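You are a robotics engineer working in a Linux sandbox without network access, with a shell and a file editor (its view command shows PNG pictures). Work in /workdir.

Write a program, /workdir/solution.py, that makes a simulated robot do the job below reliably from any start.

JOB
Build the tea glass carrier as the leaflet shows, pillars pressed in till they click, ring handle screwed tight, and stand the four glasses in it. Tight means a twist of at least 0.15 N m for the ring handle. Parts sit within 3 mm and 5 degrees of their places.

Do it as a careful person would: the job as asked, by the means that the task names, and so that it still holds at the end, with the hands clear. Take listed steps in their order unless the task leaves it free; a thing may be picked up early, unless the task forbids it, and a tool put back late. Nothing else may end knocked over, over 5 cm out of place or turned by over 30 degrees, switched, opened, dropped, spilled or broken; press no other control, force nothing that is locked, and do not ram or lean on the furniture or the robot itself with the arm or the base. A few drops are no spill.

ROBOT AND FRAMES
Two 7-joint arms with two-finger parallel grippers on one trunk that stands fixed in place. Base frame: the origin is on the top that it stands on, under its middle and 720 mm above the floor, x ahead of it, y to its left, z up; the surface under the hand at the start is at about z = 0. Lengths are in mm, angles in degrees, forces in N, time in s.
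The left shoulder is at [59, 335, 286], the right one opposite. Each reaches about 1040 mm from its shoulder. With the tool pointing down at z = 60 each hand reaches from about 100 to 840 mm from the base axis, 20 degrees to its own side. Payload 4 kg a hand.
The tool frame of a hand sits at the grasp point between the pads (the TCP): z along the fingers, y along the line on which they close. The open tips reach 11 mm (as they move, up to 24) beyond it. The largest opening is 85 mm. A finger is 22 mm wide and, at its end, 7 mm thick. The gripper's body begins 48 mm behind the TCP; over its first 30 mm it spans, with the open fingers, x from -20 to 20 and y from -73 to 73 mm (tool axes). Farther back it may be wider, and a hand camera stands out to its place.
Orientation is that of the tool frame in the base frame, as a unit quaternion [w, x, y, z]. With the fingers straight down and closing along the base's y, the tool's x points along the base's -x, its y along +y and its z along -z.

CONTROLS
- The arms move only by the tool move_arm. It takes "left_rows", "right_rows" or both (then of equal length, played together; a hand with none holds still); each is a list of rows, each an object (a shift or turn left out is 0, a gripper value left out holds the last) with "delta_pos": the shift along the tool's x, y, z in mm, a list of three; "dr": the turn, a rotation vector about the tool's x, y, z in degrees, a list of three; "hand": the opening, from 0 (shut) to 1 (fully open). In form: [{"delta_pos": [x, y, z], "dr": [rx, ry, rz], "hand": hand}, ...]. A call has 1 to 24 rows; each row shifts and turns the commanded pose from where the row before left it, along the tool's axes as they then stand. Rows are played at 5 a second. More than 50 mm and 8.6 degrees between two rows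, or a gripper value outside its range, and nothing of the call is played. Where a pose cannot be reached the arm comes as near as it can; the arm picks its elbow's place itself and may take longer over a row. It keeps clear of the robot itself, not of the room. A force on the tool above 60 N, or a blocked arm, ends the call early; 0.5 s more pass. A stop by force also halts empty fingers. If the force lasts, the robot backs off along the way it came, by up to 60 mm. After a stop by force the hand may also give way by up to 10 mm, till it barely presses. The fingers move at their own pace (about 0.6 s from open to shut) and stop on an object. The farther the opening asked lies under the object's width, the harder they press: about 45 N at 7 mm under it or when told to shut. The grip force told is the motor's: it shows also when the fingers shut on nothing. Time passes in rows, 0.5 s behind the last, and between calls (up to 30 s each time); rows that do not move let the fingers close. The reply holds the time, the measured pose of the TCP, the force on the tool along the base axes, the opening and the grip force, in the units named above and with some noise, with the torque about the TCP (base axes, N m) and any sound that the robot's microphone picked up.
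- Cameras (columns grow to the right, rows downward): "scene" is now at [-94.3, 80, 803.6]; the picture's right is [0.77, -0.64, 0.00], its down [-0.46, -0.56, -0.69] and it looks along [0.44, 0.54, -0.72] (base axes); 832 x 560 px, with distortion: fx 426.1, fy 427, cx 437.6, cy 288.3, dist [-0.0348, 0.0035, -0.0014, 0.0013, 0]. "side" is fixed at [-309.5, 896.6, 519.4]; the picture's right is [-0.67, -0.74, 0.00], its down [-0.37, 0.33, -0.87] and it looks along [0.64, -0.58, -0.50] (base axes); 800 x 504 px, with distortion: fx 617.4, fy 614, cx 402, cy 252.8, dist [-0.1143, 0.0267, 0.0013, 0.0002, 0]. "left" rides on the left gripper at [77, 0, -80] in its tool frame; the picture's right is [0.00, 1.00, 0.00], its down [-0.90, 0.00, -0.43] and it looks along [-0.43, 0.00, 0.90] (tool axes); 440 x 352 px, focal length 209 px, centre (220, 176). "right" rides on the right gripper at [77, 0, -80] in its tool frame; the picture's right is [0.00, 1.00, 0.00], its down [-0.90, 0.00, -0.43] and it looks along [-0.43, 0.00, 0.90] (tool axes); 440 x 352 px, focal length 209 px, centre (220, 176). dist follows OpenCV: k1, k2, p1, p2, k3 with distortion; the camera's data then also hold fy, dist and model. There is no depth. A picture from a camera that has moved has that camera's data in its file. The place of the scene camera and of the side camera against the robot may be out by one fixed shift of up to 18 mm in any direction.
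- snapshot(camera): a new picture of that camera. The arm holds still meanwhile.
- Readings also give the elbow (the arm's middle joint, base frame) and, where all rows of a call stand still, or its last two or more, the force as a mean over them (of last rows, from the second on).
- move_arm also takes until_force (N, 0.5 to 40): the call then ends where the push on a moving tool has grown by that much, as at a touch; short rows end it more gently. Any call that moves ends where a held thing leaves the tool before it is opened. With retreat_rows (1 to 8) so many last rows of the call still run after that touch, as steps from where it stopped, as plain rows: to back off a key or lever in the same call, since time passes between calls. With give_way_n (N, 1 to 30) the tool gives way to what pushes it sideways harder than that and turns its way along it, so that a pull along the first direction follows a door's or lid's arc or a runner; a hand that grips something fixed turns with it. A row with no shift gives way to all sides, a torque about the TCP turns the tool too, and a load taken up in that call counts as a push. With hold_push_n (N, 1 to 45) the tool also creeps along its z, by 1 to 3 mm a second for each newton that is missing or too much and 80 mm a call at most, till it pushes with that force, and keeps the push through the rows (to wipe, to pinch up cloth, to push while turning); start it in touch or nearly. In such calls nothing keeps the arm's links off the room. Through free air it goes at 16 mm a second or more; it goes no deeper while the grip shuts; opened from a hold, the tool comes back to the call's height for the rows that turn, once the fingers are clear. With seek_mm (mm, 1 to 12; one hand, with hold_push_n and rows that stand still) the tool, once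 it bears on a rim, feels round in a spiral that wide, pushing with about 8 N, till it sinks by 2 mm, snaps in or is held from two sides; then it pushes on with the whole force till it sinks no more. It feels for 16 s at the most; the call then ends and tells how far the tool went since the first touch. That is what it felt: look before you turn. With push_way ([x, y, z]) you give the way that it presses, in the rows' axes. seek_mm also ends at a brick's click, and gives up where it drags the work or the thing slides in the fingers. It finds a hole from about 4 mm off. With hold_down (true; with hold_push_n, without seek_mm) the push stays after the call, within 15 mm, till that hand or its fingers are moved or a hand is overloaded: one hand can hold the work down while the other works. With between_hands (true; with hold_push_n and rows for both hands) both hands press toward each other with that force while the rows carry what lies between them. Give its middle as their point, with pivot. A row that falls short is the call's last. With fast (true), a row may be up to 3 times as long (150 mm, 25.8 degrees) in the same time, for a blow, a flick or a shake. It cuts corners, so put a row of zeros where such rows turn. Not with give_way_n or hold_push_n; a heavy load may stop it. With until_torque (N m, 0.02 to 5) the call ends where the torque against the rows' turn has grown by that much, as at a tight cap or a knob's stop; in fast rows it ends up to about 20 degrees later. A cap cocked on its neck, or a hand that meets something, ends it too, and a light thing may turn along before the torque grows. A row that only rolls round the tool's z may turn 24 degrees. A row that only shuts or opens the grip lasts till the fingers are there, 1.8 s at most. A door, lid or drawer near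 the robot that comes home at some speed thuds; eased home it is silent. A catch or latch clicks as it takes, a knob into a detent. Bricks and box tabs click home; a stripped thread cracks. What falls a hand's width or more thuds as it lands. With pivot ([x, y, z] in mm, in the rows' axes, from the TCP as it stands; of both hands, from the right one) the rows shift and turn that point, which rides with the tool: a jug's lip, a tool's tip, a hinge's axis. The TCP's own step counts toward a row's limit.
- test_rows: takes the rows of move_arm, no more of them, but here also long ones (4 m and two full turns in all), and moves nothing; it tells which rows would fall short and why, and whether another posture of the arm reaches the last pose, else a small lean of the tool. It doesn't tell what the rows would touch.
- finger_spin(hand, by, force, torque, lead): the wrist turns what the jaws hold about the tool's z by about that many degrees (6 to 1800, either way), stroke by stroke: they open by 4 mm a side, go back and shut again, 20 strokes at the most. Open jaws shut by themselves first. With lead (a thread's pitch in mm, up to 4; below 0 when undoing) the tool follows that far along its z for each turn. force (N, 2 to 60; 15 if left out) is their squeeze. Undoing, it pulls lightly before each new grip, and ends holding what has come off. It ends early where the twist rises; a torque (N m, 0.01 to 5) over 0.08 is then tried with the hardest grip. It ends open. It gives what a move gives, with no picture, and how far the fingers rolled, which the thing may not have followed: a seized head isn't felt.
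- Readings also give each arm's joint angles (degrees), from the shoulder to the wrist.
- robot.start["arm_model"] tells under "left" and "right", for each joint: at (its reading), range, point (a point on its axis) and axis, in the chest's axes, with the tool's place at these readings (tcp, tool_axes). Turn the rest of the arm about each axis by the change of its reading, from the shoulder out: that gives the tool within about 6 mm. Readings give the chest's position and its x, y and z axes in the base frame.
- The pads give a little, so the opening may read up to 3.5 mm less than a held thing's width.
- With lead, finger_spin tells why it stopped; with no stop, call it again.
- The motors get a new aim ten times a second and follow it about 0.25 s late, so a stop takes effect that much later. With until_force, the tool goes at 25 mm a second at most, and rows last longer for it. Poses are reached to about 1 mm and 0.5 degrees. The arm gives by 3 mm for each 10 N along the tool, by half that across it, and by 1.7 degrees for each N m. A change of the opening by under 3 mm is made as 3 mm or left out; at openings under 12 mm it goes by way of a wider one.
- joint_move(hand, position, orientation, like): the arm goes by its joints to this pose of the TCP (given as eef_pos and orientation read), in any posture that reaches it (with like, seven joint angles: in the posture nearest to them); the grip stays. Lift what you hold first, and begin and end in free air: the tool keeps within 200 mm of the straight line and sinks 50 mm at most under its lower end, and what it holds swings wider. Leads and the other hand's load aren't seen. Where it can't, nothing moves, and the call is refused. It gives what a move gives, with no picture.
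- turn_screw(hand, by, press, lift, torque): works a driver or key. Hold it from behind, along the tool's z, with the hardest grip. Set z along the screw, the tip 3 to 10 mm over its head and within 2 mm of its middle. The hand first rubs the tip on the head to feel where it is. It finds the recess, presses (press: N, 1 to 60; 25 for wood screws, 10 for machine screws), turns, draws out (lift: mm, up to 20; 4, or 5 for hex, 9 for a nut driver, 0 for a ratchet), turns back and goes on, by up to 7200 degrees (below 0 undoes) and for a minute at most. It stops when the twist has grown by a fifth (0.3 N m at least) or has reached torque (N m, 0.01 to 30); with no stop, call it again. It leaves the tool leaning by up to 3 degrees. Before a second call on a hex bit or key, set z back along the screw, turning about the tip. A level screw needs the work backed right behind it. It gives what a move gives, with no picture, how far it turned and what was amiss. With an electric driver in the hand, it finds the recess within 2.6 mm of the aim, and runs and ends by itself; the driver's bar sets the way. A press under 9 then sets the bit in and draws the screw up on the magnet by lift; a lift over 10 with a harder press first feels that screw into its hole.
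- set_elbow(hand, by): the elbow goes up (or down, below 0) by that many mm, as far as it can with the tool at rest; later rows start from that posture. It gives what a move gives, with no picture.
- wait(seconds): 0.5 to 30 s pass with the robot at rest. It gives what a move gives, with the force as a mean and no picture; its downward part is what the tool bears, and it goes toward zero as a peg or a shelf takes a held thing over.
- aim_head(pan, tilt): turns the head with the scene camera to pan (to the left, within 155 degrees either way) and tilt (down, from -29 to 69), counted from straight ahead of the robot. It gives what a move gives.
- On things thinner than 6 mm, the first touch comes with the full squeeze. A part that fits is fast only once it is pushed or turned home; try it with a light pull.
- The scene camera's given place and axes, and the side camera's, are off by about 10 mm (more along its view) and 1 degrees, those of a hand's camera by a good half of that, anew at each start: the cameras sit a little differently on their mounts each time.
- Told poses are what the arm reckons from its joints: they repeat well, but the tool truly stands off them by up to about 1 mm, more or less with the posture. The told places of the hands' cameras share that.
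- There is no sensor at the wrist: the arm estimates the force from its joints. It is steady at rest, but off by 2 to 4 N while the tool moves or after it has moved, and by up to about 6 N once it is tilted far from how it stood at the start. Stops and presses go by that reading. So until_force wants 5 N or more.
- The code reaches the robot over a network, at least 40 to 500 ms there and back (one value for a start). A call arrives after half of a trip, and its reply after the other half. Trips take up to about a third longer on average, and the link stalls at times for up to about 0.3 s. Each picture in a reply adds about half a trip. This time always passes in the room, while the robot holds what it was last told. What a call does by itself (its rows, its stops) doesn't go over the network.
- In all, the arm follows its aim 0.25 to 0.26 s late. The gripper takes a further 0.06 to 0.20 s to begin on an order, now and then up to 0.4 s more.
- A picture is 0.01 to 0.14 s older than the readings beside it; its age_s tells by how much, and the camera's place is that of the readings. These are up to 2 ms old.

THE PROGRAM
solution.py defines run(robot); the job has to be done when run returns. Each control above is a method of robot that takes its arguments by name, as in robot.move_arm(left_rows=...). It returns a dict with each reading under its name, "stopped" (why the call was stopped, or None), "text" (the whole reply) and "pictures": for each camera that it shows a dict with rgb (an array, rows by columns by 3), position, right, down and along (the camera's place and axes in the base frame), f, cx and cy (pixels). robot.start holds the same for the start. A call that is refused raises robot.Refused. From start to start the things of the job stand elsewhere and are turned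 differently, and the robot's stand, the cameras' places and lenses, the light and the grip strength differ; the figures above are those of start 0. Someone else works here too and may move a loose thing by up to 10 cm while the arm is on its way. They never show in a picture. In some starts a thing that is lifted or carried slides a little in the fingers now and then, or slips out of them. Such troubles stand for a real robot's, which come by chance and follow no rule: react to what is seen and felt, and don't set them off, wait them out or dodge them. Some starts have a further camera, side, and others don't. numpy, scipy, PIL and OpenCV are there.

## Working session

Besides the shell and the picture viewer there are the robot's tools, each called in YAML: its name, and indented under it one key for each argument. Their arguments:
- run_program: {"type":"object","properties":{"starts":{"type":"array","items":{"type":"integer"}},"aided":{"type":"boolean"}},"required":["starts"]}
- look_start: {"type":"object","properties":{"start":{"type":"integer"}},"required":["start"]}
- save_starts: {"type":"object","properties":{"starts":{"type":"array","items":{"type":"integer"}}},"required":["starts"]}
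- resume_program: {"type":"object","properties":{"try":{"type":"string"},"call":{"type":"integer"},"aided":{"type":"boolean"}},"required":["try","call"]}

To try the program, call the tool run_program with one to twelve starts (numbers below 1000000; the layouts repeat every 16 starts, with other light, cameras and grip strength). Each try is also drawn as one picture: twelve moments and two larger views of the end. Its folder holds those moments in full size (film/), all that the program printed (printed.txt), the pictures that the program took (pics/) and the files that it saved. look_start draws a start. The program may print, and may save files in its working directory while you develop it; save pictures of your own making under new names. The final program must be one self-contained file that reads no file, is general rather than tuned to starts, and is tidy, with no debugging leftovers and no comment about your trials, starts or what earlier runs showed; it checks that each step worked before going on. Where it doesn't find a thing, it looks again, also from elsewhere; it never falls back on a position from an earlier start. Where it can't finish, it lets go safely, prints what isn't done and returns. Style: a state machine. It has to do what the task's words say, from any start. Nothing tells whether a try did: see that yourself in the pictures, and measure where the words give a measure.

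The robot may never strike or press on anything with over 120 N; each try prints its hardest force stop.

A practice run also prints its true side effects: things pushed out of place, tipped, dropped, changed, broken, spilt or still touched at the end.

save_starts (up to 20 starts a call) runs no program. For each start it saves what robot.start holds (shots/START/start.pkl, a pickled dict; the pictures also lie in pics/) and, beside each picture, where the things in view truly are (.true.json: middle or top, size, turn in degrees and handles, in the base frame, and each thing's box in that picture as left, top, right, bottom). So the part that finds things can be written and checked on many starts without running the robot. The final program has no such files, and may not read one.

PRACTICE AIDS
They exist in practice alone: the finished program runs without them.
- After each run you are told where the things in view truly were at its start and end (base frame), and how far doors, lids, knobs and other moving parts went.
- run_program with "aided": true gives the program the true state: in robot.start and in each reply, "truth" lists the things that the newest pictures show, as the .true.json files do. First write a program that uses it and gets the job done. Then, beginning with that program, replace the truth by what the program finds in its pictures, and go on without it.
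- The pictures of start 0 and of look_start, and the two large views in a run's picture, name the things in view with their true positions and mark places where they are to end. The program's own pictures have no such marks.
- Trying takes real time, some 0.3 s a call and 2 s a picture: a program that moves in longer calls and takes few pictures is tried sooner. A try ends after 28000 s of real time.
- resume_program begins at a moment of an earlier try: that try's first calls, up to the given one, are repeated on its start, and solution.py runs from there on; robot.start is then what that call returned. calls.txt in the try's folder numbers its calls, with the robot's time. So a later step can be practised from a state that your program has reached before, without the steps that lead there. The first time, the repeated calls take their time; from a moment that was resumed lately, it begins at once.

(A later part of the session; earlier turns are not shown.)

```bash
cd /workdir && cat src/30_camera.py src/35_shapes.py
```

```text
# ---------------------------------------------------------------------------------------------
# Pictures
# ---------------------------------------------------------------------------------------------

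class Camera:
    """The hand camera, with its corrections for colour and for how it sits on its mount."""

    def __init__(self, arm):
        self.arm = arm
        self.correction = Pose()
        self.gain = np.ones(3, np.float32)
        self.slack = 16             # pixels by which the fingers may be off their computed outline

    def look(self):
        picture = self.arm.robot.snapshot(camera=self.arm.side)["pictures"][self.arm.side]
        return View(self, picture, self.arm.pose, self.arm.opening)

    def balance(self, views, base):
        """Sets the gain so that the cork discs of the base show in their known colour."""
        cork = base(np.vstack([SEAT_OFFSET * c + 8 * circle(8) for c in CORNERS]))
        seen = np.vstack([v.sample(v.rgb, cork)[v.sees(cork)] for v in views])
        self.gain = (CORK_COLOUR / np.median(seen, axis=0)).astype(np.float32)


def kept(method):
    """Keeps what a method of a view returns, for as long as the camera's settings stay."""
    @wraps(method)
    def keeping(view, *args):
        key = (method.__name__, args, view.camera.slack, tuple(view.camera.gain))
        if key not in view.store:
            view.store[key] = method(view, *args)
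        return view.store[key]
    return keeping


class View:
    """One picture, with its projection and the colour measures that tell the parts apart."""

    MIXES = {"light": (0, 1, 0), "teal": (-1, 0, 1), "brass": (0, 0.66, -1), "red": (1, -2, 1)}

    def __init__(self, camera, picture, tool, opening):
        self.camera, self.tool, self.opening = camera, tool, opening
        axes = Rotation.from_matrix(np.c_[picture["right"], picture["down"], picture["along"]]).as_matrix()
        self.told = Pose(picture["position"], axes)
        self.focal = float(picture["f"])
        self.centre = np.array([picture["cx"], picture["cy"]]) - 0.5
        self.rgb = cv2.GaussianBlur(np.asarray(picture["rgb"], np.float32), (0, 0), 0.6)
        self.hiders = list(hand_outline(opening))
        self.store = {}

    def past(self, held):
        """The same view, in which a held thing hides what lies behind it."""
        view = copy.copy(self)
        view.hiders, view.store = self.hiders + [held.points], {}
        return view

    @property
    def pose(self):
        return self.told * self.camera.correction

    def project(self, points):
        pose = self.pose
        local = (points - pose.p) @ pose.R
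        return local[..., :2] / np.maximum(local[..., 2:], 1.0) * self.focal + self.centre

    def on_level(self, pixel, z):
        """Where the ray through a pixel meets the level z."""
        ray = self.pose.R @ np.r_[(np.asarray(pixel) - self.centre) / self.focal, 1]
        return self.pose.p + ray * (z - self.pose.p[2]) / ray[2]

    def sample(self, image, points):
        return sample(image, self.project(points))

    def sees(self, points):
        return self.sample(self.free(), points) > 0.99

    @kept
    def free(self):
        """1 where the hand does not hide the scene."""
        mask = np.zeros(self.rgb.shape[:2], np.uint8)
        for piece in self.hiders:
            pixels = np.clip(self.project(self.tool(piece)), -4000, 4000).round().astype(np.int32)
            cv2.fillConvexPoly(mask, cv2.convexHull(pixels), 1)
        mask = cv2.dilate(mask, cv2.getStructuringElement(cv2.MORPH_ELLIPSE, (2 * self.camera.slack + 1,) * 2))
        return np.pad(1.0 - mask[2:-2, 2:-2], 2).astype(np.float32)

    @kept
    def measure(self, name):
        """A picture in which the material of this name stands out."""
        rgb = self.rgb * self.camera.gain
        if name == "clear":
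            return 70 * np.log(rgb.mean(2) + 20)
        return rgb @ np.array(self.MIXES[name], np.float32)

    @kept
    def mask(self, name):
        """From 0 to 1: how surely each pixel shows the teal plate, brass or the red sleeve."""
        red, green, blue = np.moveaxis(self.rgb * self.camera.gain, 2, 0)
        if name == "teal":
            return np.clip(((green + blue) / 2 - red) / (green + 12) / 0.2 - 0.8, 0, 1)
        if name == "brass":
            return np.clip((self.measure(name) - 0.04 * green - 4) / 10, 0, 1) * (red > green)
        return np.clip((self.measure(name) - 0.2 * red - 10) / 14, 0, 1) * (red > blue)

    @kept
    def grain(self, name, blur):
        """The direction of the edges (as a doubled angle, fading where they are weak), and free()."""
        image = self.measure(name) if name == "clear" else 40 * self.mask(name)
        gx, gy = (cv2.Sobel(image, cv2.CV_32F, *order, scale=1 / 8) for order in ((1, 0), (0, 1)))
        xx, yy, xy = (cv2.GaussianBlur(p, (0, 0), blur) for p in (gx * gx, gy * gy, gx * gy))
        weight = self.free() / (xx + yy + 3)
        return np.dstack([(xx - yy) * weight, 2 * xy * weight, self.free()])


def hand_outline(opening):
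    """Convex pieces that cover what the hand camera sees of the hand."""
    tip, half = fingertip(opening), opening / 2
    finger = [[(x, y, z) for x in (-11, 11) for y, z in
               ((half, tip), (half + 7, tip), (half + 14, tip - 9), (half + 14, tip - 38), (half, tip - 38))],
              [(x, y, z) for x in (-17, 17) for y, z in
               ((half + 1, tip - 38), (half + 31, tip - 46), (72, -85), (10, -85), (min(half + 1, 12), -66))]]
    palm = [(x, y, z) for x in (-20, 20) for y, z in ((-26, -47), (26, -47), (40, -85), (0, -85), (-40, -85))]
    return np.array(finger + (np.array(finger) * [1, -1, 1]).tolist() + [palm], float)


def sample(image, pixels):
    """The image's values at these (column, row) places; 0 outside the picture."""
    flat = np.asarray(pixels, np.float32).reshape(-1, 2)
    padded = np.zeros((-len(flat) % 1024 + len(flat) or 1024, 2), np.float32)
    padded[:len(flat)] = flat
    values = cv2.remap(image, padded.reshape(-1, 1024, 2), None, cv2.INTER_LINEAR)
    return values.reshape((-1,) + image.shape[2:])[:len(flat)].reshape(pixels.shape[:-1] + image.shape[2:])


def level_grid(centre, half, cell, z):
    """A square of points on the level z; rows run along x and columns along y."""
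    steps = np.arange(-half, half + cell / 2, cell)
    x, y = np.meshgrid(centre[0] + steps, centre[1] + steps, indexing="ij")
    return np.dstack([x, y, np.full_like(x, z)])


# ---------------------------------------------------------------------------------------------
# Shapes. An outline is an array of (point, direction along the edge, direction outward), in the
# shape's own frame and for an eye in that frame; the shape's measure falls going outward.
# ---------------------------------------------------------------------------------------------

INWARD = np.array([[1], [1], [-1]])


def round_edge(centre, radius, count):
    radial = circle(count)
    return np.stack([centre + radius * radial, np.cross(UP, radial), radial], axis=1)


def straight_edge(start, end, outward, count):
    points = np.linspace(start, end, 2 * count + 1)[1::2]
    return np.stack(np.broadcast_arrays(points, unit(end - start), outward), axis=1)


def rectangle_edge(half, count):
    corners = CORNERS * [*half, 0]
    return np.vstack([straight_edge(corners[k - 1], corners[k], SIDES[k], count) for k in range(4)])


def rectangle_points(half, spacing):
    x, y = np.meshgrid(*(np.linspace(-h, h, int(2 * h / spacing) + 2) for h in half))
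    return np.c_[x.ravel(), y.ravel(), np.zeros(x.size)]


def within(points, half):
    return (abs(points[..., :2]) < half).all(-1)


def in_discs(points, radius):
    return np.linalg.norm(abs(points[..., :2]) - SEAT_OFFSET, axis=-1) < radius


class Board:
    """Like the base and the plate, it has its origin in the middle of its top."""
    name, measure, size = "board", "light", 235

    @staticmethod
    def pattern(points):
        """Where it shows its colour and where it does not."""
        inside = within(points, BOARD_HALF)
        return inside & ~within(points, np.subtract(BOARD_HALF, 15)), ~inside & within(points, np.add(BOARD_HALF, 15))

    @staticmethod
    def outline(eye):
        return rectangle_edge(BOARD_HALF, 30)


class Base:
    name, measure, size = "base", "light", 84
    skin = np.vstack([rectangle_points((SQUARE, SQUARE), 9)] +
                     [ROD_RADIUS * SIDES + z * UP for z in np.linspace(0, ROD_HEIGHT, 20)])

    @staticmethod
    def pattern(points):
        cork = in_discs(points, CORK_RADIUS)
        return cork, within(points, SQUARE) & ~cork

    @staticmethod
    def outline(eye):
        corks = [round_edge(SEAT_OFFSET * c, CORK_RADIUS, 28) for c in CORNERS]
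        sockets = [round_edge(SOCKET_OFFSET * s, SOCKET_RADIUS, 10) * INWARD for s in SIDES]
        return np.vstack(corks + sockets)


class Plate:
    name, measure, size, radius, least_score = "plate", "teal", 84, SQUARE, 0.33
    skin = np.vstack([[p for p in rectangle_points((SQUARE, SQUARE), 9) if not in_discs(p, BIG_HOLE_RADIUS)],
                      rectangle_edge((SQUARE, SQUARE), 10)[:, 0] - PLATE_THICKNESS * UP])

    @staticmethod
    def pattern(points):
        body = within(points, SQUARE) & ~in_discs(points, BIG_HOLE_RADIUS)
        return body, ~body & within(points, SQUARE + 9)

    @staticmethod
    def outline(eye):
        edges = np.vstack([round_edge(SEAT_OFFSET * c, BIG_HOLE_RADIUS, 28) * INWARD for c in CORNERS] +
                          [rectangle_edge((SQUARE, SQUARE), 12)])
        wall_shows = ((eye - edges[:, 0]) * edges[:, 2]).sum(1) > 0
        edges[wall_shows, 0, 2] -= PLATE_THICKNESS
        return edges


class Turned:
    """A part made of cones (low z, low radius, high z, high radius), with its origin at mid-length."""

    def __init__(self, name, measure, cones, tilts, least_score):
        self.name, self.measure, self.cones = name, measure, cones
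        self.tilts, self.least_score = tilts, least_score       # tilts at rest, the likeliest group first
        self.half = -cones[0][0]
        self.radius = max(max(r0, r1) for _, r0, _, r1 in cones)

    def pieces(self, eye):
        for z0, r0, z1, r1 in self.cones:
            slope, bearing = (r1 - r0) / (z1 - z0), heading(eye)
            limit = (r0 + slope * (eye[2] - z0)) / max(norm(eye[:2]), 1e-6)
            for z, r, end_shows in ((z0, r0, eye[2] < z0), (z1, r1, eye[2] > z1)):
                edge = round_edge(z * UP, r, int(10 + r))
                side_shows = edge[:, 2] @ spin(bearing)[:, 0] > limit
                edge[:, 2] += (z - (z0 + z1) / 2) / (z1 - z0) * UP * side_shows[:, None]
                yield edge if self.measure == "clear" and z == z1 else edge[side_shows != end_shows]
            for sign in (-1, 1) if abs(limit) < 1 else ():
                out = spin(bearing + sign * np.degrees(np.arccos(limit)))[:, 0]
                length = (z1 - z0) * np.sqrt(1 - unit(eye)[2] ** 2)
                yield straight_edge(r0 * out + z0 * UP, r1 * out + z1 * UP, out, int(length / 5 + 1))

    def contains(self, points):
        r, z = np.hypot(points[..., 0], points[..., 1]), points[..., 2]
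        return np.any([(abs(2 * z - z0 - z1) < z1 - z0 - 0.4) & (r < r0 + (r1 - r0) * (z - z0) / (z1 - z0) - 0.4)
                       for z0, r0, z1, r1 in self.cones], axis=0)

    def outline(self, eye):
        edges = np.vstack(list(self.pieces(eye)))
        if self.measure == "clear":
            return edges
        rays = edges[:, :1] + np.linspace(-60, 60, 49)[:, None] * unit(edges[:, :1] - eye)
        return edges[~self.contains(rays).any(1)]

    @cached_property
    def skin(self):
        """Points that cover the surface."""
        return np.vstack([r * circle(int(6 + r / 2)) + z * UP for z0, r0, z1, r1 in self.cones
                          for z, r in np.linspace((z0, r0), (z1, r1), int((z1 - z0) / 9 + 2))])

    def resting(self, tilt, bearing):
        """Its pose when it rests on the origin, with its top tilted toward the bearing."""
        pose = Pose(R=spin(bearing) @ rotation([0, tilt, 0]))
        return pose.raised(-pose(self.skin)[:, 2].min())

    def rests(self, tilts):
        return [self.resting(tilt, bearing) for tilt in tilts
                for bearing in range(0, 360 if tilt else 180 if self is HANDLE else 1, 15)]


class Handle(Turned):
    """The hub with the ring on top of it, in its yz plane."""

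    RING_Z, RING_RADIUS, WIRE_RADIUS = 7.0, 19.0, 3.5

    def wire(self, count):
        radial = circle(count)[:, [2, 0, 1]]
        return self.RING_Z * UP + self.RING_RADIUS * radial, np.cross([1, 0, 0], radial)

    def pieces(self, eye):
        yield from super().pieces(eye)
        middle, along = self.wire(28)
        across = unit(np.cross(along, middle - eye))
        for out in (across, -across):
            yield np.stack([middle + self.WIRE_RADIUS * out, along, out], axis=1)

    def contains(self, points):
        off_ring = np.hypot(points[..., 1], points[..., 2] - self.RING_Z) - self.RING_RADIUS
        return super().contains(points) | (np.hypot(off_ring, points[..., 0]) < self.WIRE_RADIUS - 0.4)

    @cached_property
    def skin(self):
        middle, _ = self.wire(16)
        return np.vstack([Turned.skin.func(self)] + [middle + [x, 0, 0] for x in (-3.5, 3.5)] +
                         [middle + self.WIRE_RADIUS * unit(middle - self.RING_Z * UP)])


BOARD, BASE, PLATE = Board(), Base(), Plate()
PILLAR = Turned("pillar", "brass", [(-28.5, 3, -26.5, 4.3), (-26.5, 4.3, -19, 4.3), (-19, 7, 22, 7),
                                    (22, 3, 26.5, 3), (26.5, 3, 28.5, 1.3)], [(0,), (90,)], 0.33)
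SLEEVE = Turned("sleeve", "red", [(-25, 10.8, 25, 10.8)], [(90, 0)], 0.33)
HANDLE = Handle("ring handle", "brass", [(-29.5, 12.5, -13.5, 12.5)], [(103, 91, 0)], 0.33)
GLASS = Turned("glass", "clear", [(-42.5, 20, 42.5, 27)], [(0,), (85, 45)], 0.33)


# ---------------------------------------------------------------------------------------------
# Matching shapes to pictures
# ---------------------------------------------------------------------------------------------

Trace = namedtuple("Trace", "points pixels normals expected")
Sighting = namedtuple("Sighting", "pose support seen")


def seen_outline(view, shape, pose):
    """A shape's outline points, with their pixels and outward unit normals in the picture."""
    edges = shape.outline(pose.inverse()(view.pose.p))
    pixels, along, outward = (view.project(pose(edges[:, 0] + 0.2 * d)) for d in (0, edges[:, 1], edges[:, 2]))
    normals = unit(along - pixels)[:, ::-1] * [1, -1]
    return edges[:, 0], pixels, normals * np.where((normals * (outward - pixels)).sum(1) < 0, -1, 1)[:, None]


def doubled(normals):
    return np.c_[normals[:, 0] ** 2 - normals[:, 1] ** 2, 2 * normals[:, 0] * normals[:, 1]]


def agreement(views, shape, pose, shifts, blur):
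    """For each shift of the pose: how well the edges in the pictures run along the shape's outline."""
    total, seen, expected = 0.0, 0.0, 0
    for view in views:
        points, _, normals = seen_outline(view, shape, pose)
        grain = view.sample(view.grain(shape.measure, blur), pose(points) + shifts[:, None])
        total = total + np.einsum("snk,nk->s", grain[..., :2], doubled(normals))
        seen, expected = seen + grain[..., 2].sum(1), expected + len(points)
    return total / (seen + 0.2 * expected)


def agreement_at(views, shape, pose):
    return float(agreement(views, shape, pose, np.zeros((1, 3)), 1.0)[0])


def trace_outline(view, shape, pose, reach):
    """Looks for a shape's outline up to reach pixels to either side of where it is expected."""
    points, pixels, normals = seen_outline(view, shape, pose)
    offsets = np.arange(-reach - 1, reach + 1.01, 0.5)
    across = pixels[:, None] + offsets[:, None] * normals[:, None]
    if shape.measure == "clear":
        strength = np.einsum("nok,nk->no", sample(view.grain("clear", 1.0), across)[..., :2], doubled(normals))
        strength, floor = strength * (1 - 0.3 * (offsets / reach) ** 2), 0.25
    else:
        profile = sample(view.measure(shape.measure), across)
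        strength, offsets, floor = profile[:, :-3] - profile[:, 3:], offsets[:-3] + 0.75, 4.0
    best = np.clip(strength.argmax(1), 1, strength.shape[1] - 2)
    before, peak, after = (strength[np.arange(len(best)), best + k] for k in (-1, 0, 1))
    shift = offsets[best] + 0.25 * (after - before) / np.maximum(2 * peak - before - after, 1e-6)
    seen = sample(view.free(), pixels) > 0.99
    found = seen & (peak >= np.maximum(before, after)) & (peak > floor)
    return Trace(points[found], (pixels + shift[:, None] * normals)[found], normals[found], int(seen.sum()))


def fit_outlines(views, shape, place, spread, reaches):
    """Fits the parameters x of the shape's pose place(x, view), from 0 and with about this spread.

    Also returns the share of the visible outline points that were found in place, and their number.
    """
    spread = np.asarray(spread, float)
    x = np.zeros(len(spread))
    for reach in reaches:
        traces = [trace_outline(v, shape, place(x, v), reach) for v in views]

        def misses(x):
            return np.concatenate([((v.project(place(x, v)(t.points)) - t.pixels) * t.normals).sum(1)
                                   for v, t in zip(views, traces)])

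        now = misses(x)
        slopes = np.array([(misses(x + 0.01 * step) - now) / 0.01 for step in np.diag(spread)]).T
        change = np.zeros(len(x))
        for _ in range(6):
            weights = 1 / (1 + ((now + slopes @ change) / max(0.4, reach / 5)) ** 2)
            change = -np.linalg.solve(slopes.T * weights @ slopes + np.eye(len(x)),
                                      slopes.T * weights @ now + x / spread)
        x = x + change * spread
    seen = sum(t.expected for t in traces)
    return x, float((abs(misses(x)) < 1.0).sum() / max(seen, 1)), seen


LEVEL = (6, 6, 0.05, 0.05, 0.05, 4)         # spreads of a part that is known to rest flat at its height
LOOSE = (6, 6, 3, 6, 6, 6)


def fit_pose(views, shape, pose, spread, reaches=(5, 3, 2, 2)):
    x, support, seen = fit_outlines(views, shape, lambda x, view: pose.nudged(x), spread, reaches)
    return Sighting(pose.nudged(x), support, seen)


def calibrate(camera, views, base):
    """Finds the camera's mount from several views of the base, and returns the base's sighting."""
    start = camera.correction

    def place(x, view):
        camera.correction = start.nudged(x[6:])
        return base.nudged(x[:6])

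    spread = (8, 8, 0.1, 0.01, 0.01, 3, 6, 6, 6, 0.8, 0.8, 0.8)
    x, support, seen = fit_outlines(views, BASE, place, spread, (12, 12, 8, 4, 2, 2))
    return Sighting(place(x, None), support, seen)
```

```bash
cd /workdir && cat src/40_square.py src/45_search.py src/50_plan.py
```

```text
def spot(view, shape, z):
    """The best match of the board, the base or the plate with its top on the level z: (score, pose)."""
    cell = 5.0 if shape is BOARD else 3.0
    grid = level_grid(view.on_level(view.centre, z), 450, cell, z)
    free, teal = view.sample(view.free(), grid), view.sample(view.mask("teal"), grid)
    light, warm = view.measure("light"), -view.measure("teal")
    image = view.sample({BOARD: np.clip(warm / 20 - 0.5, 0, 1), BASE: light / (light.mean() + 1),
                         PLATE: view.mask("teal")}[shape], grid)
    patch = level_grid((0, 0), cell * round(1.3 * shape.size / cell), cell, 0)

    def mean(values, mask):
        return cv2.filter2D(values * free, -1, mask.astype(np.float32) / mask.sum(), borderType=cv2.BORDER_CONSTANT)

    best = (0.0, Pose())
    for yaw in np.arange(-45, 45, 2.5 if shape is BOARD else 5):
        masks = shape.pattern(patch @ spin(yaw))
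        shown = [np.maximum(mean(1, m), 0.01) for m in masks]
        high, low = (mean(image, m) / s for m, s in zip(masks, shown))
        scatter = sum(mean(image ** 2, m) / s for m, s in zip(masks, shown)) - high ** 2 - low ** 2
        score = (high - low) / np.sqrt(abs(scatter) + (high - low) ** 2 + 0.02) * np.sqrt(np.minimum(*shown))
        if shape is BASE:
            score *= mean(teal, masks[1]) < 0.1
        at = np.unravel_index(score.argmax(), score.shape)
        if score[at] > best[0]:
            best = (float(score[at]), Pose(grid[at], spin(yaw)))
    return best


def leaflet_foot(view, board):
    """How far behind the board's middle the leaflet's white lower edge meets the table."""
    steps = np.arange(BOARD_HALF[0] + 15, BOARD_HALF[0] + 130)
    x, y = np.meshgrid(steps, np.linspace(-190, 190, 40), indexing="ij")
    white = np.median(view.sample(view.rgb.min(2), board(np.dstack([x, y, 0 * x - BOARD_HEIGHT]))), axis=1)
    rise = white[4:] - white[:-4]
    return float(steps[np.argmax(rise > 0.7 * rise.max()) + 2])


def nearest_views(views, point, count=5):
    showing = [v for v in views if v.sees(point + 30 * SIDES).mean() > 0.4]
    return sorted(showing, key=lambda v: norm(v.pose.p - point))[:count]


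def shows_colour(views, shape, points):
    """For each point, the share of the views in which the shape's colour shows near it."""
    grown = np.ones((15, 15), np.uint8)
    shown = sum(v.sample(cv2.dilate(v.mask(shape.measure), grown) * v.free(), points) for v in views)
    return shown / (sum(v.sample(v.free(), points) for v in views) + 0.5)


def best_guesses(views, shape, rests, places):
    """Tries the resting poses at all these places; yields (score, pose) for the best of each patch."""
    patches = np.floor((places - places.min(0)) / 90).astype(int) @ [1, 100, 0]
    for patch in np.unique(patches):
        here = places[patches == patch]
        middle = here.mean(0)
        near = nearest_views(views, middle + 25 * UP)
        for rest in rests if len(near) > 1 else ():
            scores = agreement(near, shape, rest.shifted(middle), here - middle, 1.6)
            for _ in range(4 if shape is PILLAR else 2):
                best = here[scores.argmax()]
                yield scores.max(), rest.shifted(best)
                scores[np.linalg.norm(here - best, axis=1) < 2 * shape.radius] = -1


# ---------------------------------------------------------------------------------------------
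# What is known of the scene
# ---------------------------------------------------------------------------------------------

class Thing:
    def __init__(self, shape, pose, score=1.0):
        self.shape, self.pose, self.score = shape, pose, score

    @property
    def points(self):
        return self.pose(self.shape.skin)

    @property
    def upright(self):
        return self.pose.tilt < 12

    @property
    def frame(self):
        """The axes against which grasps are given; a fallen thing's top lies toward their x."""
        if self.upright:
            return spin(self.pose.yaw)
        if self.shape is HANDLE:
            across = self.pose.R[:, 1] * np.sign(self.pose.R[:, 1] @ np.cross(UP, self.pose.axis))
            return np.c_[unit(np.cross(across, UP)), across, unit(np.cross(np.cross(across, UP), across))]
        return spin(heading(self.pose.axis))


class Scene:
    def __init__(self, board, leaflet, base):
        self.board, self.leaflet, self.base = board, leaflet, base
        self.loose = []
        self.mounted = []           # things with their poses in the base's frame

    def things(self):
        return (self.loose + [Thing(BASE, self.base)] +
                [Thing(t.shape, self.base * t.pose) for t in self.mounted])

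    def floor(self, points):
        """The height of the board or the table under these points."""
        return BOARD_HEIGHT * within(self.board.inverse()(points), BOARD_HALF)

    def level(self, points):
        """The height of whatever a thing would rest on at these points."""
        local, z = self.board.inverse()(points), self.floor(points)
        for middle, half, height in [RACK] + RAILS:
            z = np.where(within(local - [*middle, 0], half), BOARD_HEIGHT + height, z)
        for thing in self.things():
            if thing.shape in (BASE, PLATE):
                z = np.where(within(thing.pose.inverse()(points), SQUARE), np.maximum(z, round(thing.pose.p[2])), z)
        return z

    def before_leaflet(self, points):
        """How far these points are in front of the leaflet's face."""
        x, y, z = np.moveaxis(self.board.inverse()(points), -1, 0)
        lean = np.radians(LEAFLET_LEAN)
        front = (self.leaflet - x) * np.cos(lean) + (z + BOARD_HEIGHT) * np.sin(lean)
        return np.maximum(front, abs(y) - LEAFLET_HALF_WIDTH)

    def obstacles(self, without=None):
        leaflet = Pose([self.leaflet, 0, -BOARD_HEIGHT], rotation([0, LEAFLET_LEAN - 90, 0]))
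        fixed = [rectangle_edge(BOARD_HALF, 70)[:, 0],
                 leaflet(rectangle_points((LEAFLET_LENGTH / 2, LEAFLET_HALF_WIDTH), 11) + [LEAFLET_LENGTH / 2, 0, 0])]
        fixed += [rectangle_points(half, 8) + [*middle, height] for middle, half, height in [RACK] + RAILS]
        return np.vstack([self.board(np.vstack(fixed))] + [t.points for t in self.things() if t is not without])

    def tableware(self):
        """Points of the space beside the board in which the tea things may stand."""
        profile = [(45, 30), (50, 60), (60, 90), (80, 110), (100, 140), (125, 170), (150, 170), (180, 170),
                   (210, 170), (240, 170)]
        return self.board([(x, side * (BOARD_HALF[1] + gap), z - BOARD_HEIGHT) for side in (-1, 1)
                           for gap, z in profile for x in range(-200, 330, 25)])

    def fits_in(self, thing):
        """Whether a thing could really rest like this."""
        points = thing.points
        above = points[:, 2] - self.level(points)
        sunk = 12 if thing.shape is PILLAR and thing.upright else 4
        others = [t for t in self.things() if t.shape not in (BASE, PLATE)]
        return (np.percentile(above, 8) > -sunk and above.min() < 5 and self.before_leaflet(points).min() > -7 and
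                (not 15 < thing.pose.tilt < 65 or cdist(points, self.obstacles())[points[:, 2] > thing.pose.p[2]].min() < 12) and
                not any(t.shape is thing.shape and norm(t.pose.p - thing.pose.p) < 1.6 * t.shape.radius for t in others))

    def find(self, views, shape, centre, reach, wanted):
        """Adds up to so many things of this shape, found near the centre, to the loose ones."""
        grid = level_grid(centre, reach, 3.5 if shape is GLASS else 2.5, 0).reshape(-1, 3)
        grid = grid[(self.before_leaflet(grid) > -5) & within(self.board.inverse()(grid), np.add(BOARD_HALF, 130))]
        levels = self.level(grid + np.vstack([0 * UP, shape.half / 2 * SIDES])[:, None])
        found = []
        for tilts in shape.tilts:
            guesses = []
            for level in np.unique(levels):
                places = grid[(levels == level).any(0)] + level * UP
                if shape is PILLAR and tilts == (0,) and level > BOARD_HEIGHT:
                    places = places - PIN_LENGTH * UP
                if shape is not GLASS:
                    places = places[shows_colour(views, shape, places + shape.half * UP * (0.4 if tilts[0] else 1)) > 0.4]
                if len(places) and (shape is not GLASS or level <= BOARD_HEIGHT or reach < 200):
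                    guesses += best_guesses(views, shape, shape.rests(tilts), places)
            found += self.confirm(views, shape, guesses, wanted - len(found))
            if len(found) == wanted:
                break
        return found

    def confirm(self, views, shape, guesses, wanted):
        """Fits the best guesses, and adds the things that the pictures bear out to the loose ones."""
        tried, fitted, found = [], [], []
        for score, pose in sorted(guesses, key=lambda guess: -guess[0]):
            if score < 0.15 or len(tried) == 10 * wanted + 10:
                break
            if sum(norm(pose.p - p) < 1.5 * shape.radius for p in tried) < 4 and self.before_leaflet(pose.p) > 0:
                tried.append(pose.p)
                near = nearest_views(views, pose.p)
                if len(near) > 1:
                    sighting = fit_pose(near, shape, pose, LEVEL if pose.tilt < 1 else LOOSE)
                    fitted.append(Thing(shape, sighting.pose, agreement_at(near, shape, sighting.pose)))
                    fitted[-1].support = sighting.support
        for thing in sorted(fitted, key=lambda t: -t.score):
            if len(found) < wanted and thing.score > shape.least_score and self.fits_in(thing):
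                found.append(thing)
                self.loose.append(thing)
        return found


# ---------------------------------------------------------------------------------------------
# Planning
# ---------------------------------------------------------------------------------------------

FINGERTIPS = slice(0, 4)            # rows of hand_boxes()
NO_WAY = 100.0
FIRST_ROLL = -120.0                 # of the wrist, as the ring handle is set on the rod


def box_gaps(boxes, points):
    """The distance of each box from the nearest of the points."""
    points = points[(points > boxes.min((0, 1)) - 25).all(1) & (points < boxes.max((0, 1)) + 25).all(1)]
    outside = np.maximum(np.maximum(boxes[:, :1] - points, points - boxes[:, 1:]), 0)
    return np.sqrt((outside ** 2).sum(2).min(1, initial=25.0 ** 2))


def cheapest(options, limit=16.0):
    """The cost and the result of the best of the options (least cost, function for the further cost, result)."""
    best = (NO_WAY, None)
    for least, further, result in sorted(options, key=lambda option: option[0]):
        if least >= limit - 0.2:
            break
        if (cost := least + further()) < limit:
            limit, best = cost, (cost, result)
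    return best


class Space:
    """Rates poses of the hand by how well the arm reaches them and how clear they are."""

    def __init__(self, arm, scene, without=None):
        self.arm, self.scene = arm, scene
        self.points, self.tableware = scene.obstacles(without), scene.tableware()

    def room(self, tool, opening, held=None):
        """The hand's clearance, up to 25; what the fingertips have counts for more than the rest."""
        boxes = hand_boxes(opening)
        if held:
            boxes = np.vstack([boxes, [[held.points.min(0), held.points.max(0)]]])
        corners = tool(box_corners(boxes))
        gaps, height = box_gaps(boxes, tool.inverse()(self.points)), (corners[..., 2] - self.scene.floor(corners)).min(1)
        gaps[FINGERTIPS] *= 2.5
        height[FINGERTIPS] *= 20
        return min(gaps.min(), height.min())

    def crowding(self, tool, opening):
        """From 0 to 1: how much of the hand is where the tea things may stand."""
        return float(np.mean(np.clip(1 - box_gaps(hand_boxes(opening), tool.inverse()(self.tableware)) / 15, 0, 1)))

    def cost(self, tool, opening):
        strain = self.arm.strain(tool)
        if strain > 1.2 or (room := self.room(tool, opening)) < 3:
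            return NO_WAY
        return 1.5 * strain ** 2 + 3 * (max(0.0, 22 - room) / 18) ** 2 + 8 * self.crowding(tool, opening)

    def effort(self, tool):
        aim = self.arm.aim
        return abs(self.arm.roll(tool) - self.arm.roll(aim)) / 400 + norm(tool.p - aim.p) / 1000

    def free_spots(self, radius, count=8):
        """Places on the bare board with this much room around them, well apart from each other."""
        spots = self.scene.board(rectangle_points(np.subtract(BOARD_HALF, radius), 12))
        gaps = cdist(spots[:, :2], self.points[self.points[:, 2] > BOARD_HEIGHT + 3, :2]).min(1)
        chosen = []
        for k in np.argsort(-gaps):
            if gaps[k] > radius + 8 and len(chosen) < count and all(norm(spots[k] - s) > 45 for s in chosen):
                chosen.append(spots[k])
        return chosen


class Grasp(namedtuple("Grasp", "station width depth yaw lean")):
    """Where a thing is gripped (a point in its frame), its width there, how far from the fingertips
    that point lies on the pads, the hand's yaw against the thing, and its lean in the pads' plane."""

    @property
    def opening(self):
        return min(MAX_OPENING, self.width + 26)

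    def tool(self, thing, scene):
        """The pose of the hand, raised as far as the fingertips need to stay off the ground."""
        R = thing.frame @ tool_orientation(self.yaw) @ rotation([0, self.lean, 0])
        tool = Pose(thing.pose(self.station) - (fingertip(self.width) - self.depth) * R[:, 2], R)
        tips = tool(np.vstack([box_corners(hand_boxes(w)[:2]) for w in (self.width, self.opening)]))
        ground = scene.floor(tips) if thing.shape is PLATE else scene.level(tips)
        rise = max(0.0, (ground + 1.2 - tips[..., 2]).max())
        level = unit(R[:, 0] * [1, 1, 0])
        shifts = sorted(np.linspace(-rise, rise, 11), key=abs)
        return max((tool.shifted(rise * UP + shift * level) for shift in shifts),
                   key=lambda pose: round(min(6.0, self.bite(thing, pose)), 1))

    def bite(self, thing, tool):
        """How far inside the pads' edges the station lies."""
        x, _, z = tool.inverse()(thing.pose(self.station))
        return min(11 - abs(x), fingertip(self.width) - z)


def mounting_grasps(shape):
    """Grasps of an upright thing from which it can be put in its place."""
    if shape is PLATE:
        return [Grasp(SEAT_OFFSET * side - 3 * UP, 33.5, 7.0, heading(side) + flip, lean)
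                for side in SIDES for flip in (0, 180) for lean in (0, -8, 8, -16, 16)]
    station, width, depth = {PILLAR: (12, 14, 10.5), SLEEVE: (13, 22, 12), HANDLE: (-21.5, 25, 5.5),
                             GLASS: (32, 54, 12)}[shape]
    yaws, leans = ((90, 270), (0,)) if shape is HANDLE else (range(0, 360, 15), (0, -10, 10, -20, 20, -30, 30))
    return [Grasp(station * UP, width, depth, yaw, lean) for yaw in yaws for lean in leans]


def righting_grasps(thing):
    """Grasps of a fallen thing that come from its top's side, so that it can be stood up."""
    station, width, depth = {PILLAR: (10, 14, 8), SLEEVE: (10, 22, 10), HANDLE: (Handle.RING_Z, 45, 8),
                             GLASS: (14, 50, 14)}[thing.shape]
    return [Grasp(station * UP, width, depth, yaw, sign * lean) for yaw, sign in ((0, 1), (180, -1))
            for lean in range(-10, 56, 5) if 20 <= thing.pose.tilt - lean <= 65]


def shifting_grasps(thing):
    """Grasps of a fallen thing by which it can be laid down somewhere better."""
    station, width, depth = {PILLAR: (0, 14, 8), SLEEVE: (0, 22, 12), HANDLE: (-26, 25, 10), GLASS: (0, 48, 14)}[thing.shape]
    return [Grasp(station * UP, width, depth, yaw, lean) for yaw in (0, 180) for lean in range(-50, 51, 10)]


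def seats(scene, shape):
    """The free places of this part, as poses in the base's frame."""
    places = {PILLAR: SOCKET_OFFSET * SIDES + (PILLAR.half - PIN_LENGTH) * UP, PLATE: [PLATE_LEVEL * UP],
              SLEEVE: [(PLATE_LEVEL + SLEEVE.half) * UP], HANDLE: [(SLEEVE_LEVEL + HANDLE.half) * UP],
              GLASS: SEAT_OFFSET * CORNERS + GLASS.half * UP}[shape]
    taken = [t.pose.p for t in scene.mounted if t.shape is shape]
    return [Pose(p, spin(yaw)) for p in places if all(norm(p - q) > 20 for q in taken)
            for yaw in range(0, 360, 90 if shape is PLATE else 15)]


class Kind(Enum):
    MOUNT = "put it in its place"
    STAND = "stand it on its foot"
    LAY = "lay it down where it can be stood up from"


def pick_cost(space, thing, grasp):
    tool = grasp.tool(thing, space.scene)
    bite = grasp.bite(thing, tool)
    if bite < 2.5:
        return NO_WAY
    return space.cost(tool, grasp.opening) + (max(0.0, 6 - bite) / 2.5) ** 2


class Errand:
    """Rates the places to which a part of this shape can be taken."""

    def __init__(self, space, shape, kind):
        self.space, self.shape, self.kind = space, shape, kind
        if kind is Kind.MOUNT:
            self.goals = [space.scene.base * seat for seat in seats(space.scene, shape)]
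        elif kind is Kind.STAND:
            self.goals = [shape.resting(0, yaw).shifted(spot) for spot in space.free_spots(shape.radius + 12)
                          for yaw in range(0, 360, 20)]
        else:
            self.goals = [shape.resting(shape.tilts[-1][0], yaw).shifted(spot)
                          for spot in space.free_spots(shape.half + 8) for yaw in range(0, 360, 30)]
        self.next_pick = cache(self.next_pick)

    def next_pick(self, goal):
        """The cost of taking the part up again from this goal."""
        thing = Thing(self.shape, goal)
        if self.kind is Kind.MOUNT:
            return 0.0
        if self.kind is Kind.STAND:
            grasps = [g for g in mounting_grasps(self.shape) if g.lean == 0 and g.yaw % 90 == 0]
        else:
            grasps = [g for g in righting_grasps(thing) if g.lean in (-40, 45, 50)]
        return min(pick_cost(self.space, thing, grasp) for grasp in grasps)

    def best_goal(self, hold, opening):
        """The cost and the pose of the best goal for a part that has the pose hold in the hand."""
        space, options = self.space, []

        def further(goal, tool):
            cost = space.cost(tool, opening)
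            return cost if cost >= NO_WAY else cost + self.next_pick(goal)

        for goal in self.goals:
            tool = goal * hold.inverse()
            least = space.effort(tool) / 2 + min(NO_WAY, space.arm.strain(tool) ** 4)
            if self.shape is HANDLE and self.kind is Kind.MOUNT:
                least += abs(space.arm.roll(tool) - FIRST_ROLL) / 15
            options.append((least, partial(further, goal, tool), goal))
        return cheapest(options)


def plan(space, thing):
    """How to grip the thing and what to do with it: (grasp, kind), or None."""
    if thing.upright:
        kinds = [(Kind.MOUNT, mounting_grasps(thing.shape), 16)]
    else:
        kinds = [(Kind.STAND, righting_grasps(thing), 7), (Kind.LAY, shifting_grasps(thing), 16),
                 (Kind.STAND, righting_grasps(thing), 16)]
    for kind, grasps, limit in kinds:
        errand, options = Errand(Space(space.arm, space.scene, thing), thing.shape, kind), []
        for grasp in grasps:
            tool = grasp.tool(thing, space.scene)
            least = pick_cost(space, thing, grasp) + space.effort(tool)
            least += 0 if kind is Kind.STAND else abs(grasp.lean) / 15
            goal = partial(errand.best_goal, tool.inverse() * thing.pose, grasp.opening)
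            options.append((least, lambda goal=goal: goal()[0], grasp))
        for _ in range(6):
            total, grasp = cheapest(options, limit)
            print(kind.name, 'cost', total)  # DEV
            if not grasp:
                break
            tool = grasp.tool(thing, space.scene)
            if space.arm.can_reach(tool.at_height(max(200, space.arm.aim.p[2])), tool):
                return grasp, kind
            options = [option for option in options if option[2] is not grasp]
    return None
```

```bash
cd /workdir && cat src/60_hand.py src/70_job.py devlib.py mkresume.py build.py lg.sh
```

```text
# ---------------------------------------------------------------------------------------------
# Skills of the working hand
# ---------------------------------------------------------------------------------------------

class Hand:
    SIGHT = unit([-0.33, 0, 1])         # in the tool frame: toward the part of the picture above the fingers

    def __init__(self, arm, camera, scene):
        self.arm, self.camera, self.scene = arm, camera, scene
        self.held = None                # a thing with its pose in the tool frame
        self.grasp = None

    def space(self):
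        return Space(self.arm, self.scene)

    def travel(self, goal, opening=None):
        """Goes up, over and down to the goal, as low as the things on the way allow."""
        space, here = self.space(), self.arm.aim
        width = max(opening or 0, self.arm.opening)
        for height in np.arange(max(here.p[2], goal.p[2]), 520, 15):
            way = [here.at_height(height), goal.at_height(height)]
            over = [p for p in self.arm.path(way, 25, 12) if p.p[2] > height - 0.1]
            if all(space.room(p, width, self.held) > 18 and space.crowding(p, width) < 0.02 and
                   self.arm.strain(p) < 1.3 for p in over):
                break
            if height > 330:
                break
        self.arm.move(*way, goal, step=30 if self.held else 45, opening=opening)

    def look_at(self, target, distance, count, taken=()):
        """Takes so many pictures of the target, each from a side that the others do not show."""
        views, space = [], self.space()
        for _ in range(count):
            options = []
            for yaw, side, lean in itertools.product(range(0, 360, 30), (-20, 0, 20), (-30, -15, 0, 15, 30, 45)):
                R = tool_orientation(yaw) @ rotation([side, lean, 0])
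                sight = R @ self.SIGHT
                tool = Pose(target - distance * sight - R @ CAMERA_PLACE, R)
                novelty = min([angle_between(sight, target - v.pose.p) for v in [*taken, *views]] + [40])
                least = (40 - novelty) / 15 + max(0.0, angle_between(sight, -UP) - 22) / 10 + space.effort(tool)
                options.append((least, partial(space.cost, tool, MAX_OPENING), tool))
            _, tool = cheapest(options)
            if tool and self.arm.can_reach(tool):
                self.travel(tool, MAX_OPENING)
                views.append(self.camera.look())
        return views

    def refit(self, thing, views):
        """Measures a loose thing again in these pictures; the newest of them has to show it."""
        flat = thing.pose.tilt < 1
        if not views:
            raise Setback(f"the {thing.shape.name} cannot be looked at")
        sighting = fit_pose(views, thing.shape, thing.pose, LEVEL if flat else LOOSE, (7, 4, 3, 2, 2))
        score = agreement_at(views[-1:], thing.shape, sighting.pose)
        print('refit', thing.shape.name, sighting.pose.p, 'd', sighting.pose.p - thing.pose.p, 'tilt %.1f sup %.2f n %d score %.2f' % (sighting.pose.tilt, sighting.support, sighting.seen, score))  # DEV
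        if score < 0.7 * thing.shape.least_score:
            raise Setback(f"the {thing.shape.name} is not where it was")
        thing.pose = sighting.pose

    def refit_base(self, views):
        """Measures the carrier's place again, by the plate once that is on."""
        scene = self.scene
        mark = next((t for t in scene.mounted if t.shape is PLATE), Thing(BASE, Pose()))
        views = [v.past(self.held) for v in views] if self.held else views
        sighting = fit_pose(views, mark.shape, scene.base * mark.pose, LEVEL, (6, 3, 2))
        print('base', sighting.pose.p, '%.2f sup %.2f n %d' % (sighting.pose.yaw, sighting.support, sighting.seen))  # DEV
        if sighting.support < 0.5:
            raise Setback("the base is not where it was")
        scene.base = sighting.pose * mark.pose.inverse()

    def pick(self, thing, grasp, views):
        """Takes a last look at the thing from above the grasp, grips it and lifts it."""
        arm = self.arm
        rise = thing.points[:, 2].max() + 45 - grasp.tool(thing, self.scene).p[2]
        self.travel(grasp.tool(thing, self.scene).raised(rise + 25), MAX_OPENING)
        self.refit(thing, views + [self.camera.look()])
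        tool = grasp.tool(thing, self.scene)
        arm.move(tool.raised(rise), opening=grasp.opening)
        arm.move(tool.raised(rise - 18))
        arm.settle(tool.raised(rise - 18))
        if arm.move(tool, step=5, until_force=9):
            raise Setback(f"the fingers met something on their way to the {thing.shape.name}")
        arm.settle(tool)
        width = arm.grip(grasp.width - (4 if thing.shape is GLASS else 12))
        print('gripped', width, arm.read('grip_force'), arm.read('wrist_force'), arm.pose.p - tool.p)  # DEV
        self.scene.loose.remove(thing)
        if not -4.5 < width - grasp.width < 3 or (thing.shape is GLASS and arm.read("grip_force") < 10):
            arm.grip(grasp.opening)
            raise Setback(f"the fingers did not close on the {thing.shape.name}")
        hold = arm.pose.inverse() * thing.pose
        if thing.shape is not PLATE:
            hold = hold.nudged(np.r_[0, 0, 0, swing(hold.axis, hold.axis * [1, 0, 1])])
        self.held, self.grasp = Thing(thing.shape, hold.shifted([0, -hold(grasp.station)[1], 0])), grasp
        arm.move(tool.raised(14), step=5)

    def refit_held(self, views):
        held = self.held

        def place(x, view):
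            return view.tool * held.pose.nudged(x)

        firm = fit_outlines(views, held.shape, place, (0.5, 0.3, 0.4, 0.3, 0.5, 0.3), (3, 2, 2))
        slid = fit_outlines(views, held.shape, place, (4, 0.5, 4, 0.5, 6, 0.5), (12, 8, 5, 3, 2, 2))
        print('held', held.shape.name, held.pose.p, firm[0], '%.2f' % firm[1], slid[0], '%.2f n %d' % slid[1:], self.arm.opening)  # DEV
        held.pose = held.pose.nudged(slid[0] if slid[1] > firm[1] + 0.1 else firm[0])

    def tool_for(self, pose):
        """The pose of the hand that puts the held thing at this pose."""
        return pose * self.held.pose.inverse()

    def let_go(self):
        arm, rise = self.arm, self.held.shape.radius * 0 + 45
        arm.aim = arm.pose
        arm.grip(self.grasp.opening - 6)
        self.held = None
        arm.move(arm.aim.raised(rise), step=15)

    def lower(self, tool, force=7):
        """Goes down to this pose or to the first touch, and returns how far short of it the hand is."""
        self.arm.move(tool.raised(-2.5), step=4, until_force=force)
        print('lower', self.arm.pose.p - tool.p, self.arm.read('wrist_force'), self.arm.reply['stopped'], self.arm.reply['text'].split('heard')[1:])  # DEV
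        return self.arm.pose.p[2] - tool.p[2]

    def set_down(self, pose):
        """Puts the held thing down on the board at this pose, and returns it."""
        shape = self.held.shape
        self.travel(self.tool_for(pose).raised(14))
        self.refit_held([self.camera.look()])
        if self.lower(self.tool_for(pose).raised(-3)) > 12:
            raise Setback(f"the {shape.name} met something on its way down")
        self.let_go()
        self.scene.loose.append(Thing(shape, pose))
        return self.scene.loose[-1]

    def insert(self, seat):
        """Lowers the held part into its seat; returns how far above it the part comes to rest."""
        shape, arm = self.held.shape, self.arm
        entry = ENTRY[shape]

        def tool(height):
            return self.tool_for(self.scene.base * seat).raised(height)

        self.travel(tool(entry + 50))
        views = [self.camera.look()]
        self.refit_base(views)
        arm.move(tool(entry + 7))
        views.append(self.camera.look())
        self.refit_base(views)
        self.refit_held(views)
        arm.settle(tool(entry + 4), 0.3)
        return self.lower(tool(0))

    def press_home(self):
        """Presses the held pillar down until it clicks, and returns whether it did."""
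        arm = self.arm
        arm.move(arm.aim.raised(-16), step=1.5, until_force=27)
        print('press', arm.pose.p, arm.reply['stopped'], arm.reply['text'].split('heard')[1:])  # DEV
        return "snap" in arm.reply["text"]


ENTRY = {PILLAR: PIN_LENGTH, PLATE: ROD_HEIGHT - PLATE_LEVEL + PLATE_THICKNESS, SLEEVE: ROD_HEIGHT - PLATE_LEVEL,
         HANDLE: ROD_HEIGHT - SLEEVE_LEVEL, GLASS: PLATE_LEVEL}


# ---------------------------------------------------------------------------------------------
# The job, as a state machine: each state is a method that returns the next one
# ---------------------------------------------------------------------------------------------

STEPS = [PILLAR] * 4 + [PLATE, SLEEVE, HANDLE] + [GLASS] * 4


class Job:
    def __init__(self, robot):
        self.robot = robot
        self.arm = Arm(robot, "left")
        self.camera = Camera(self.arm)
        self.scene = self.hand = self.target = self.kind = None
        self.views = []
        self.setbacks = 0

    def run(self, state=None):
        state = state or self.make_room
        while state:
            print('==', state.__name__, self.arm.reply['t'])  # DEV
            try:
                state = state()
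            except (Setback, self.robot.Refused) as trouble:
                print(f"Setback: {trouble}.")
                self.setbacks += 1
                state = None

    @property
    def wanted(self):
        return STEPS[len(self.scene.mounted)]

    def make_room(self):
        other = Arm(self.robot, "right")
        other.move(other.pose.at_height(max(330, other.pose.p[2])), Pose([330, -330, 360], tool_orientation(-60)))
        return self.find_board

    def find_board(self):
        arm, camera = self.arm, self.camera
        arm.move(arm.aim.at_height(380), Pose([420, 290, 400], tool_orientation(180)), opening=MAX_OPENING)
        view = camera.look()
        score, base = spot(view, BASE, BOARD_HEIGHT + BASE_HEIGHT)
        self.views = [view]
        bearing = heading(base.p - arm.shoulder)
        for roll, lean in ((-120, 0), (-40, 0), (0, 20), (0, -20), (40, 0), (120, 0)):
            R = tool_orientation(bearing - 180 - roll, spin(bearing)[:2, :2] @ [0, -lean])
            arm.move(Pose(base.p - 175 * R[:, 2], R))
            self.views.append(camera.look())
        base = calibrate(camera, self.views, base)
        camera.slack = 3
        camera.balance(self.views, base.pose)
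        board = fit_pose([view], BOARD, spot(view, BOARD, BOARD_HEIGHT)[1], LEVEL, (8, 5, 3, 2)).pose
        self.scene = Scene(board, leaflet_foot(view, board), base.pose)
        self.hand = Hand(arm, camera, self.scene)
        print(base.pose.p, base.support, board.p, self.scene.leaflet)  # DEV
        return self.survey

    def survey(self):
        scene = self.scene
        views = self.views
        for corner in ((110, -130), (-90, -130), (-150, 150), (-20, 150), (130, 150)):
            views = views + self.hand.look_at(scene.board([*corner, 25]), 310, 2)
        scene.loose = []
        score, plate = spot(views[0], PLATE, 25)
        scene.loose.append(Thing(PLATE, fit_pose(nearest_views(views, plate.p), PLATE, plate, LEVEL, (10, 6, 3, 2)).pose))
        for shape in (PILLAR, SLEEVE, HANDLE, GLASS):
            scene.find(views, shape, scene.board.p, 340, STEPS.count(shape))
        for t in scene.loose: print(t.shape.name, t.pose.p, round(t.pose.tilt), round(t.score, 2))  # DEV
        return self.choose

    def choose(self):
        if len(self.scene.mounted) == len(STEPS):
            return None
        things = [t for t in self.scene.loose if t.shape is self.wanted]
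        self.target = max(things, key=lambda t: (t.upright, t.score))
        return self.fetch

    def fetch(self):
        hand, thing = self.hand, self.target
        views = hand.look_at(thing.pose.p, 200, 1 if thing.pose.tilt < 1 else 3)
        hand.refit(thing, views)
        found = plan(hand.space(), thing)
        if not found:
            raise Setback(f"the hand finds no way to the {thing.shape.name}")
        grasp, self.kind = found
        print('plan', self.kind.name, grasp)  # DEV
        hand.pick(thing, grasp, views)
        return self.mount if self.kind is Kind.MOUNT else self.put_down

    def goal(self):
        hand = self.hand
        _, goal = Errand(hand.space(), hand.held.shape, self.kind).best_goal(hand.held.pose, hand.grasp.opening)
        if not goal:
            raise Setback(f"the hand finds no place for the {hand.held.shape.name}")
        print('goal', goal.p, round(goal.yaw))  # DEV
        return goal

    def put_down(self):
        self.target = self.hand.set_down(self.goal())
        return self.fetch

    def mount(self):
        hand, shape = self.hand, self.wanted
        seat = self.scene.base.inverse() * self.goal()
        short = hand.insert(seat)
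        if shape is HANDLE:
            return self.tighten
        if short > 3:
            raise Setback(f"the {shape.name} does not go in")
        if shape is PILLAR and not hand.press_home():
            raise Setback("the pillar did not click")
        hand.let_go()
        self.scene.mounted.append(Thing(shape, seat))
        return self.choose

    def tighten(self):
        arm = self.arm
        for stroke in range(3):
            start = arm.pose
            r = arm.play([{"delta_pos": [0, 0, 2.5]}, {}])
            print('pre', arm.pose.p, arm.read('wrist_force'), arm.read('moment'), arm.read('joint angles')[6])
            for k in range(2):
                r = arm.play([{"dr": [0, 0, 15]}] * 6, until_torque=0.25)
                print('turn', arm.pose.p, arm.read('wrist_force'), arm.read('moment'), arm.read('joint angles')[6], r['stopped'], r['text'].split('heard')[1:])
            self.camera.look()
            arm.play([{"delta_pos": [0, 0, -2.5]}])
            arm.grip(70)
            arm.play([{"dr": [0, 0, -22.5]}] * 8)
            print(arm.grip(0))


def run(robot):
    Job(robot).run()
# ---- dev hooks
import pickle as _pk
np.set_printoptions(precision=2,suppress=True,linewidth=200)
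_N=[0]; TRUTH={}
def _look(self):
    o=self.arm.robot.snapshot(camera=self.arm.side)
    pic=o["pictures"][self.arm.side]
    v=View(self,pic,self.arm.pose,self.arm.opening)
    v.truth=o.get('truth'); v.n=_N[0]
    _pk.dump(dict(pic=pic,tool=(v.tool.p,v.tool.R),opening=v.opening,truth=o.get('truth'),corr=(self.correction.p,self.correction.R),t=self.arm.reply['t'],gain=self.gain,joints=self.arm.read('joint angles')),open('view%03d.pkl'%_N[0],'wb'))
    _N[0]+=1
    return v
Camera.look=_look
import builtins as _b
def print(*a,**k):
    with open('log.txt','a') as f: _b.print(*a,file=f,**k)
_choose=Job.choose
def _dump(self):
    P=lambda p:(p.p.tolist(),p.R.tolist());sc=self.scene
    d=dict(t=self.arm.reply['t'],corr=P(self.camera.correction),gain=self.camera.gain.tolist(),board=P(sc.board),leaflet=sc.leaflet,base=P(sc.base),
           loose=[(t.shape.name,P(t.pose)) for t in sc.loose],mounted=[(t.shape.name,P(t.pose)) for t in sc.mounted],model=self.robot.start.get('arm_model'))
    open('state%02d.txt'%len(sc.mounted),'w').write(repr(d))
    return _choose(self)
_dump.__name__='choose';Job.choose=_dump
import sys,subprocess
run,n=sys.argv[1],int(sys.argv[2])
txt=open(f'runs/{run}/state{n:02d}.txt').read();t=eval(txt)['t']
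call=[l.split()[0] for l in open(f'runs/{run}/calls.txt') if abs(float(l.split()[1])-t)<0.06][0]
open('t_resume.py','w').write('_S='+txt+'''
def run(robot):
    robot.start.setdefault('arm_model',_S['model'])
    job=Job(robot);SH={s.name:s for s in STEPS}
    job.camera.correction=Pose(*_S['corr']);job.camera.gain=np.array(_S['gain'],np.float32);job.camera.slack=3
    sc=job.scene=Scene(Pose(*_S['board']),_S['leaflet'],Pose(*_S['base']))
    sc.loose=[Thing(SH[n],Pose(*p)) for n,p in _S['loose']];sc.mounted=[Thing(SH[n],Pose(*p)) for n,p in _S['mounted']]
    job.hand=Hand(job.arm,job.camera,sc)
    job.run(job.choose)
''')
subprocess.run(['python3','build.py','devlib.py','t_resume.py']+sys.argv[3:]);print('call',call)
import sys,glob
s=''.join(open(f).read() for f in sorted(glob.glob('src/*.py')))
open('lib.py','w').write(s)
for f in sys.argv[1:]: s+='\n'+open(f).read()
open('solution.py','w').write(s.rstrip('\n')+'\n')
#!/bin/sh
d=${1:-$(ls -d runs/* | tail -1)}
sed 's/stopped in row \([0-9]*\) (left hand): the force on the tool changed by as much as was asked[^[]*/TOUCH\1 /; s/Grasp(station=array//' $d/log.txt | grep -v '^== choose' | cut -c1-170
```

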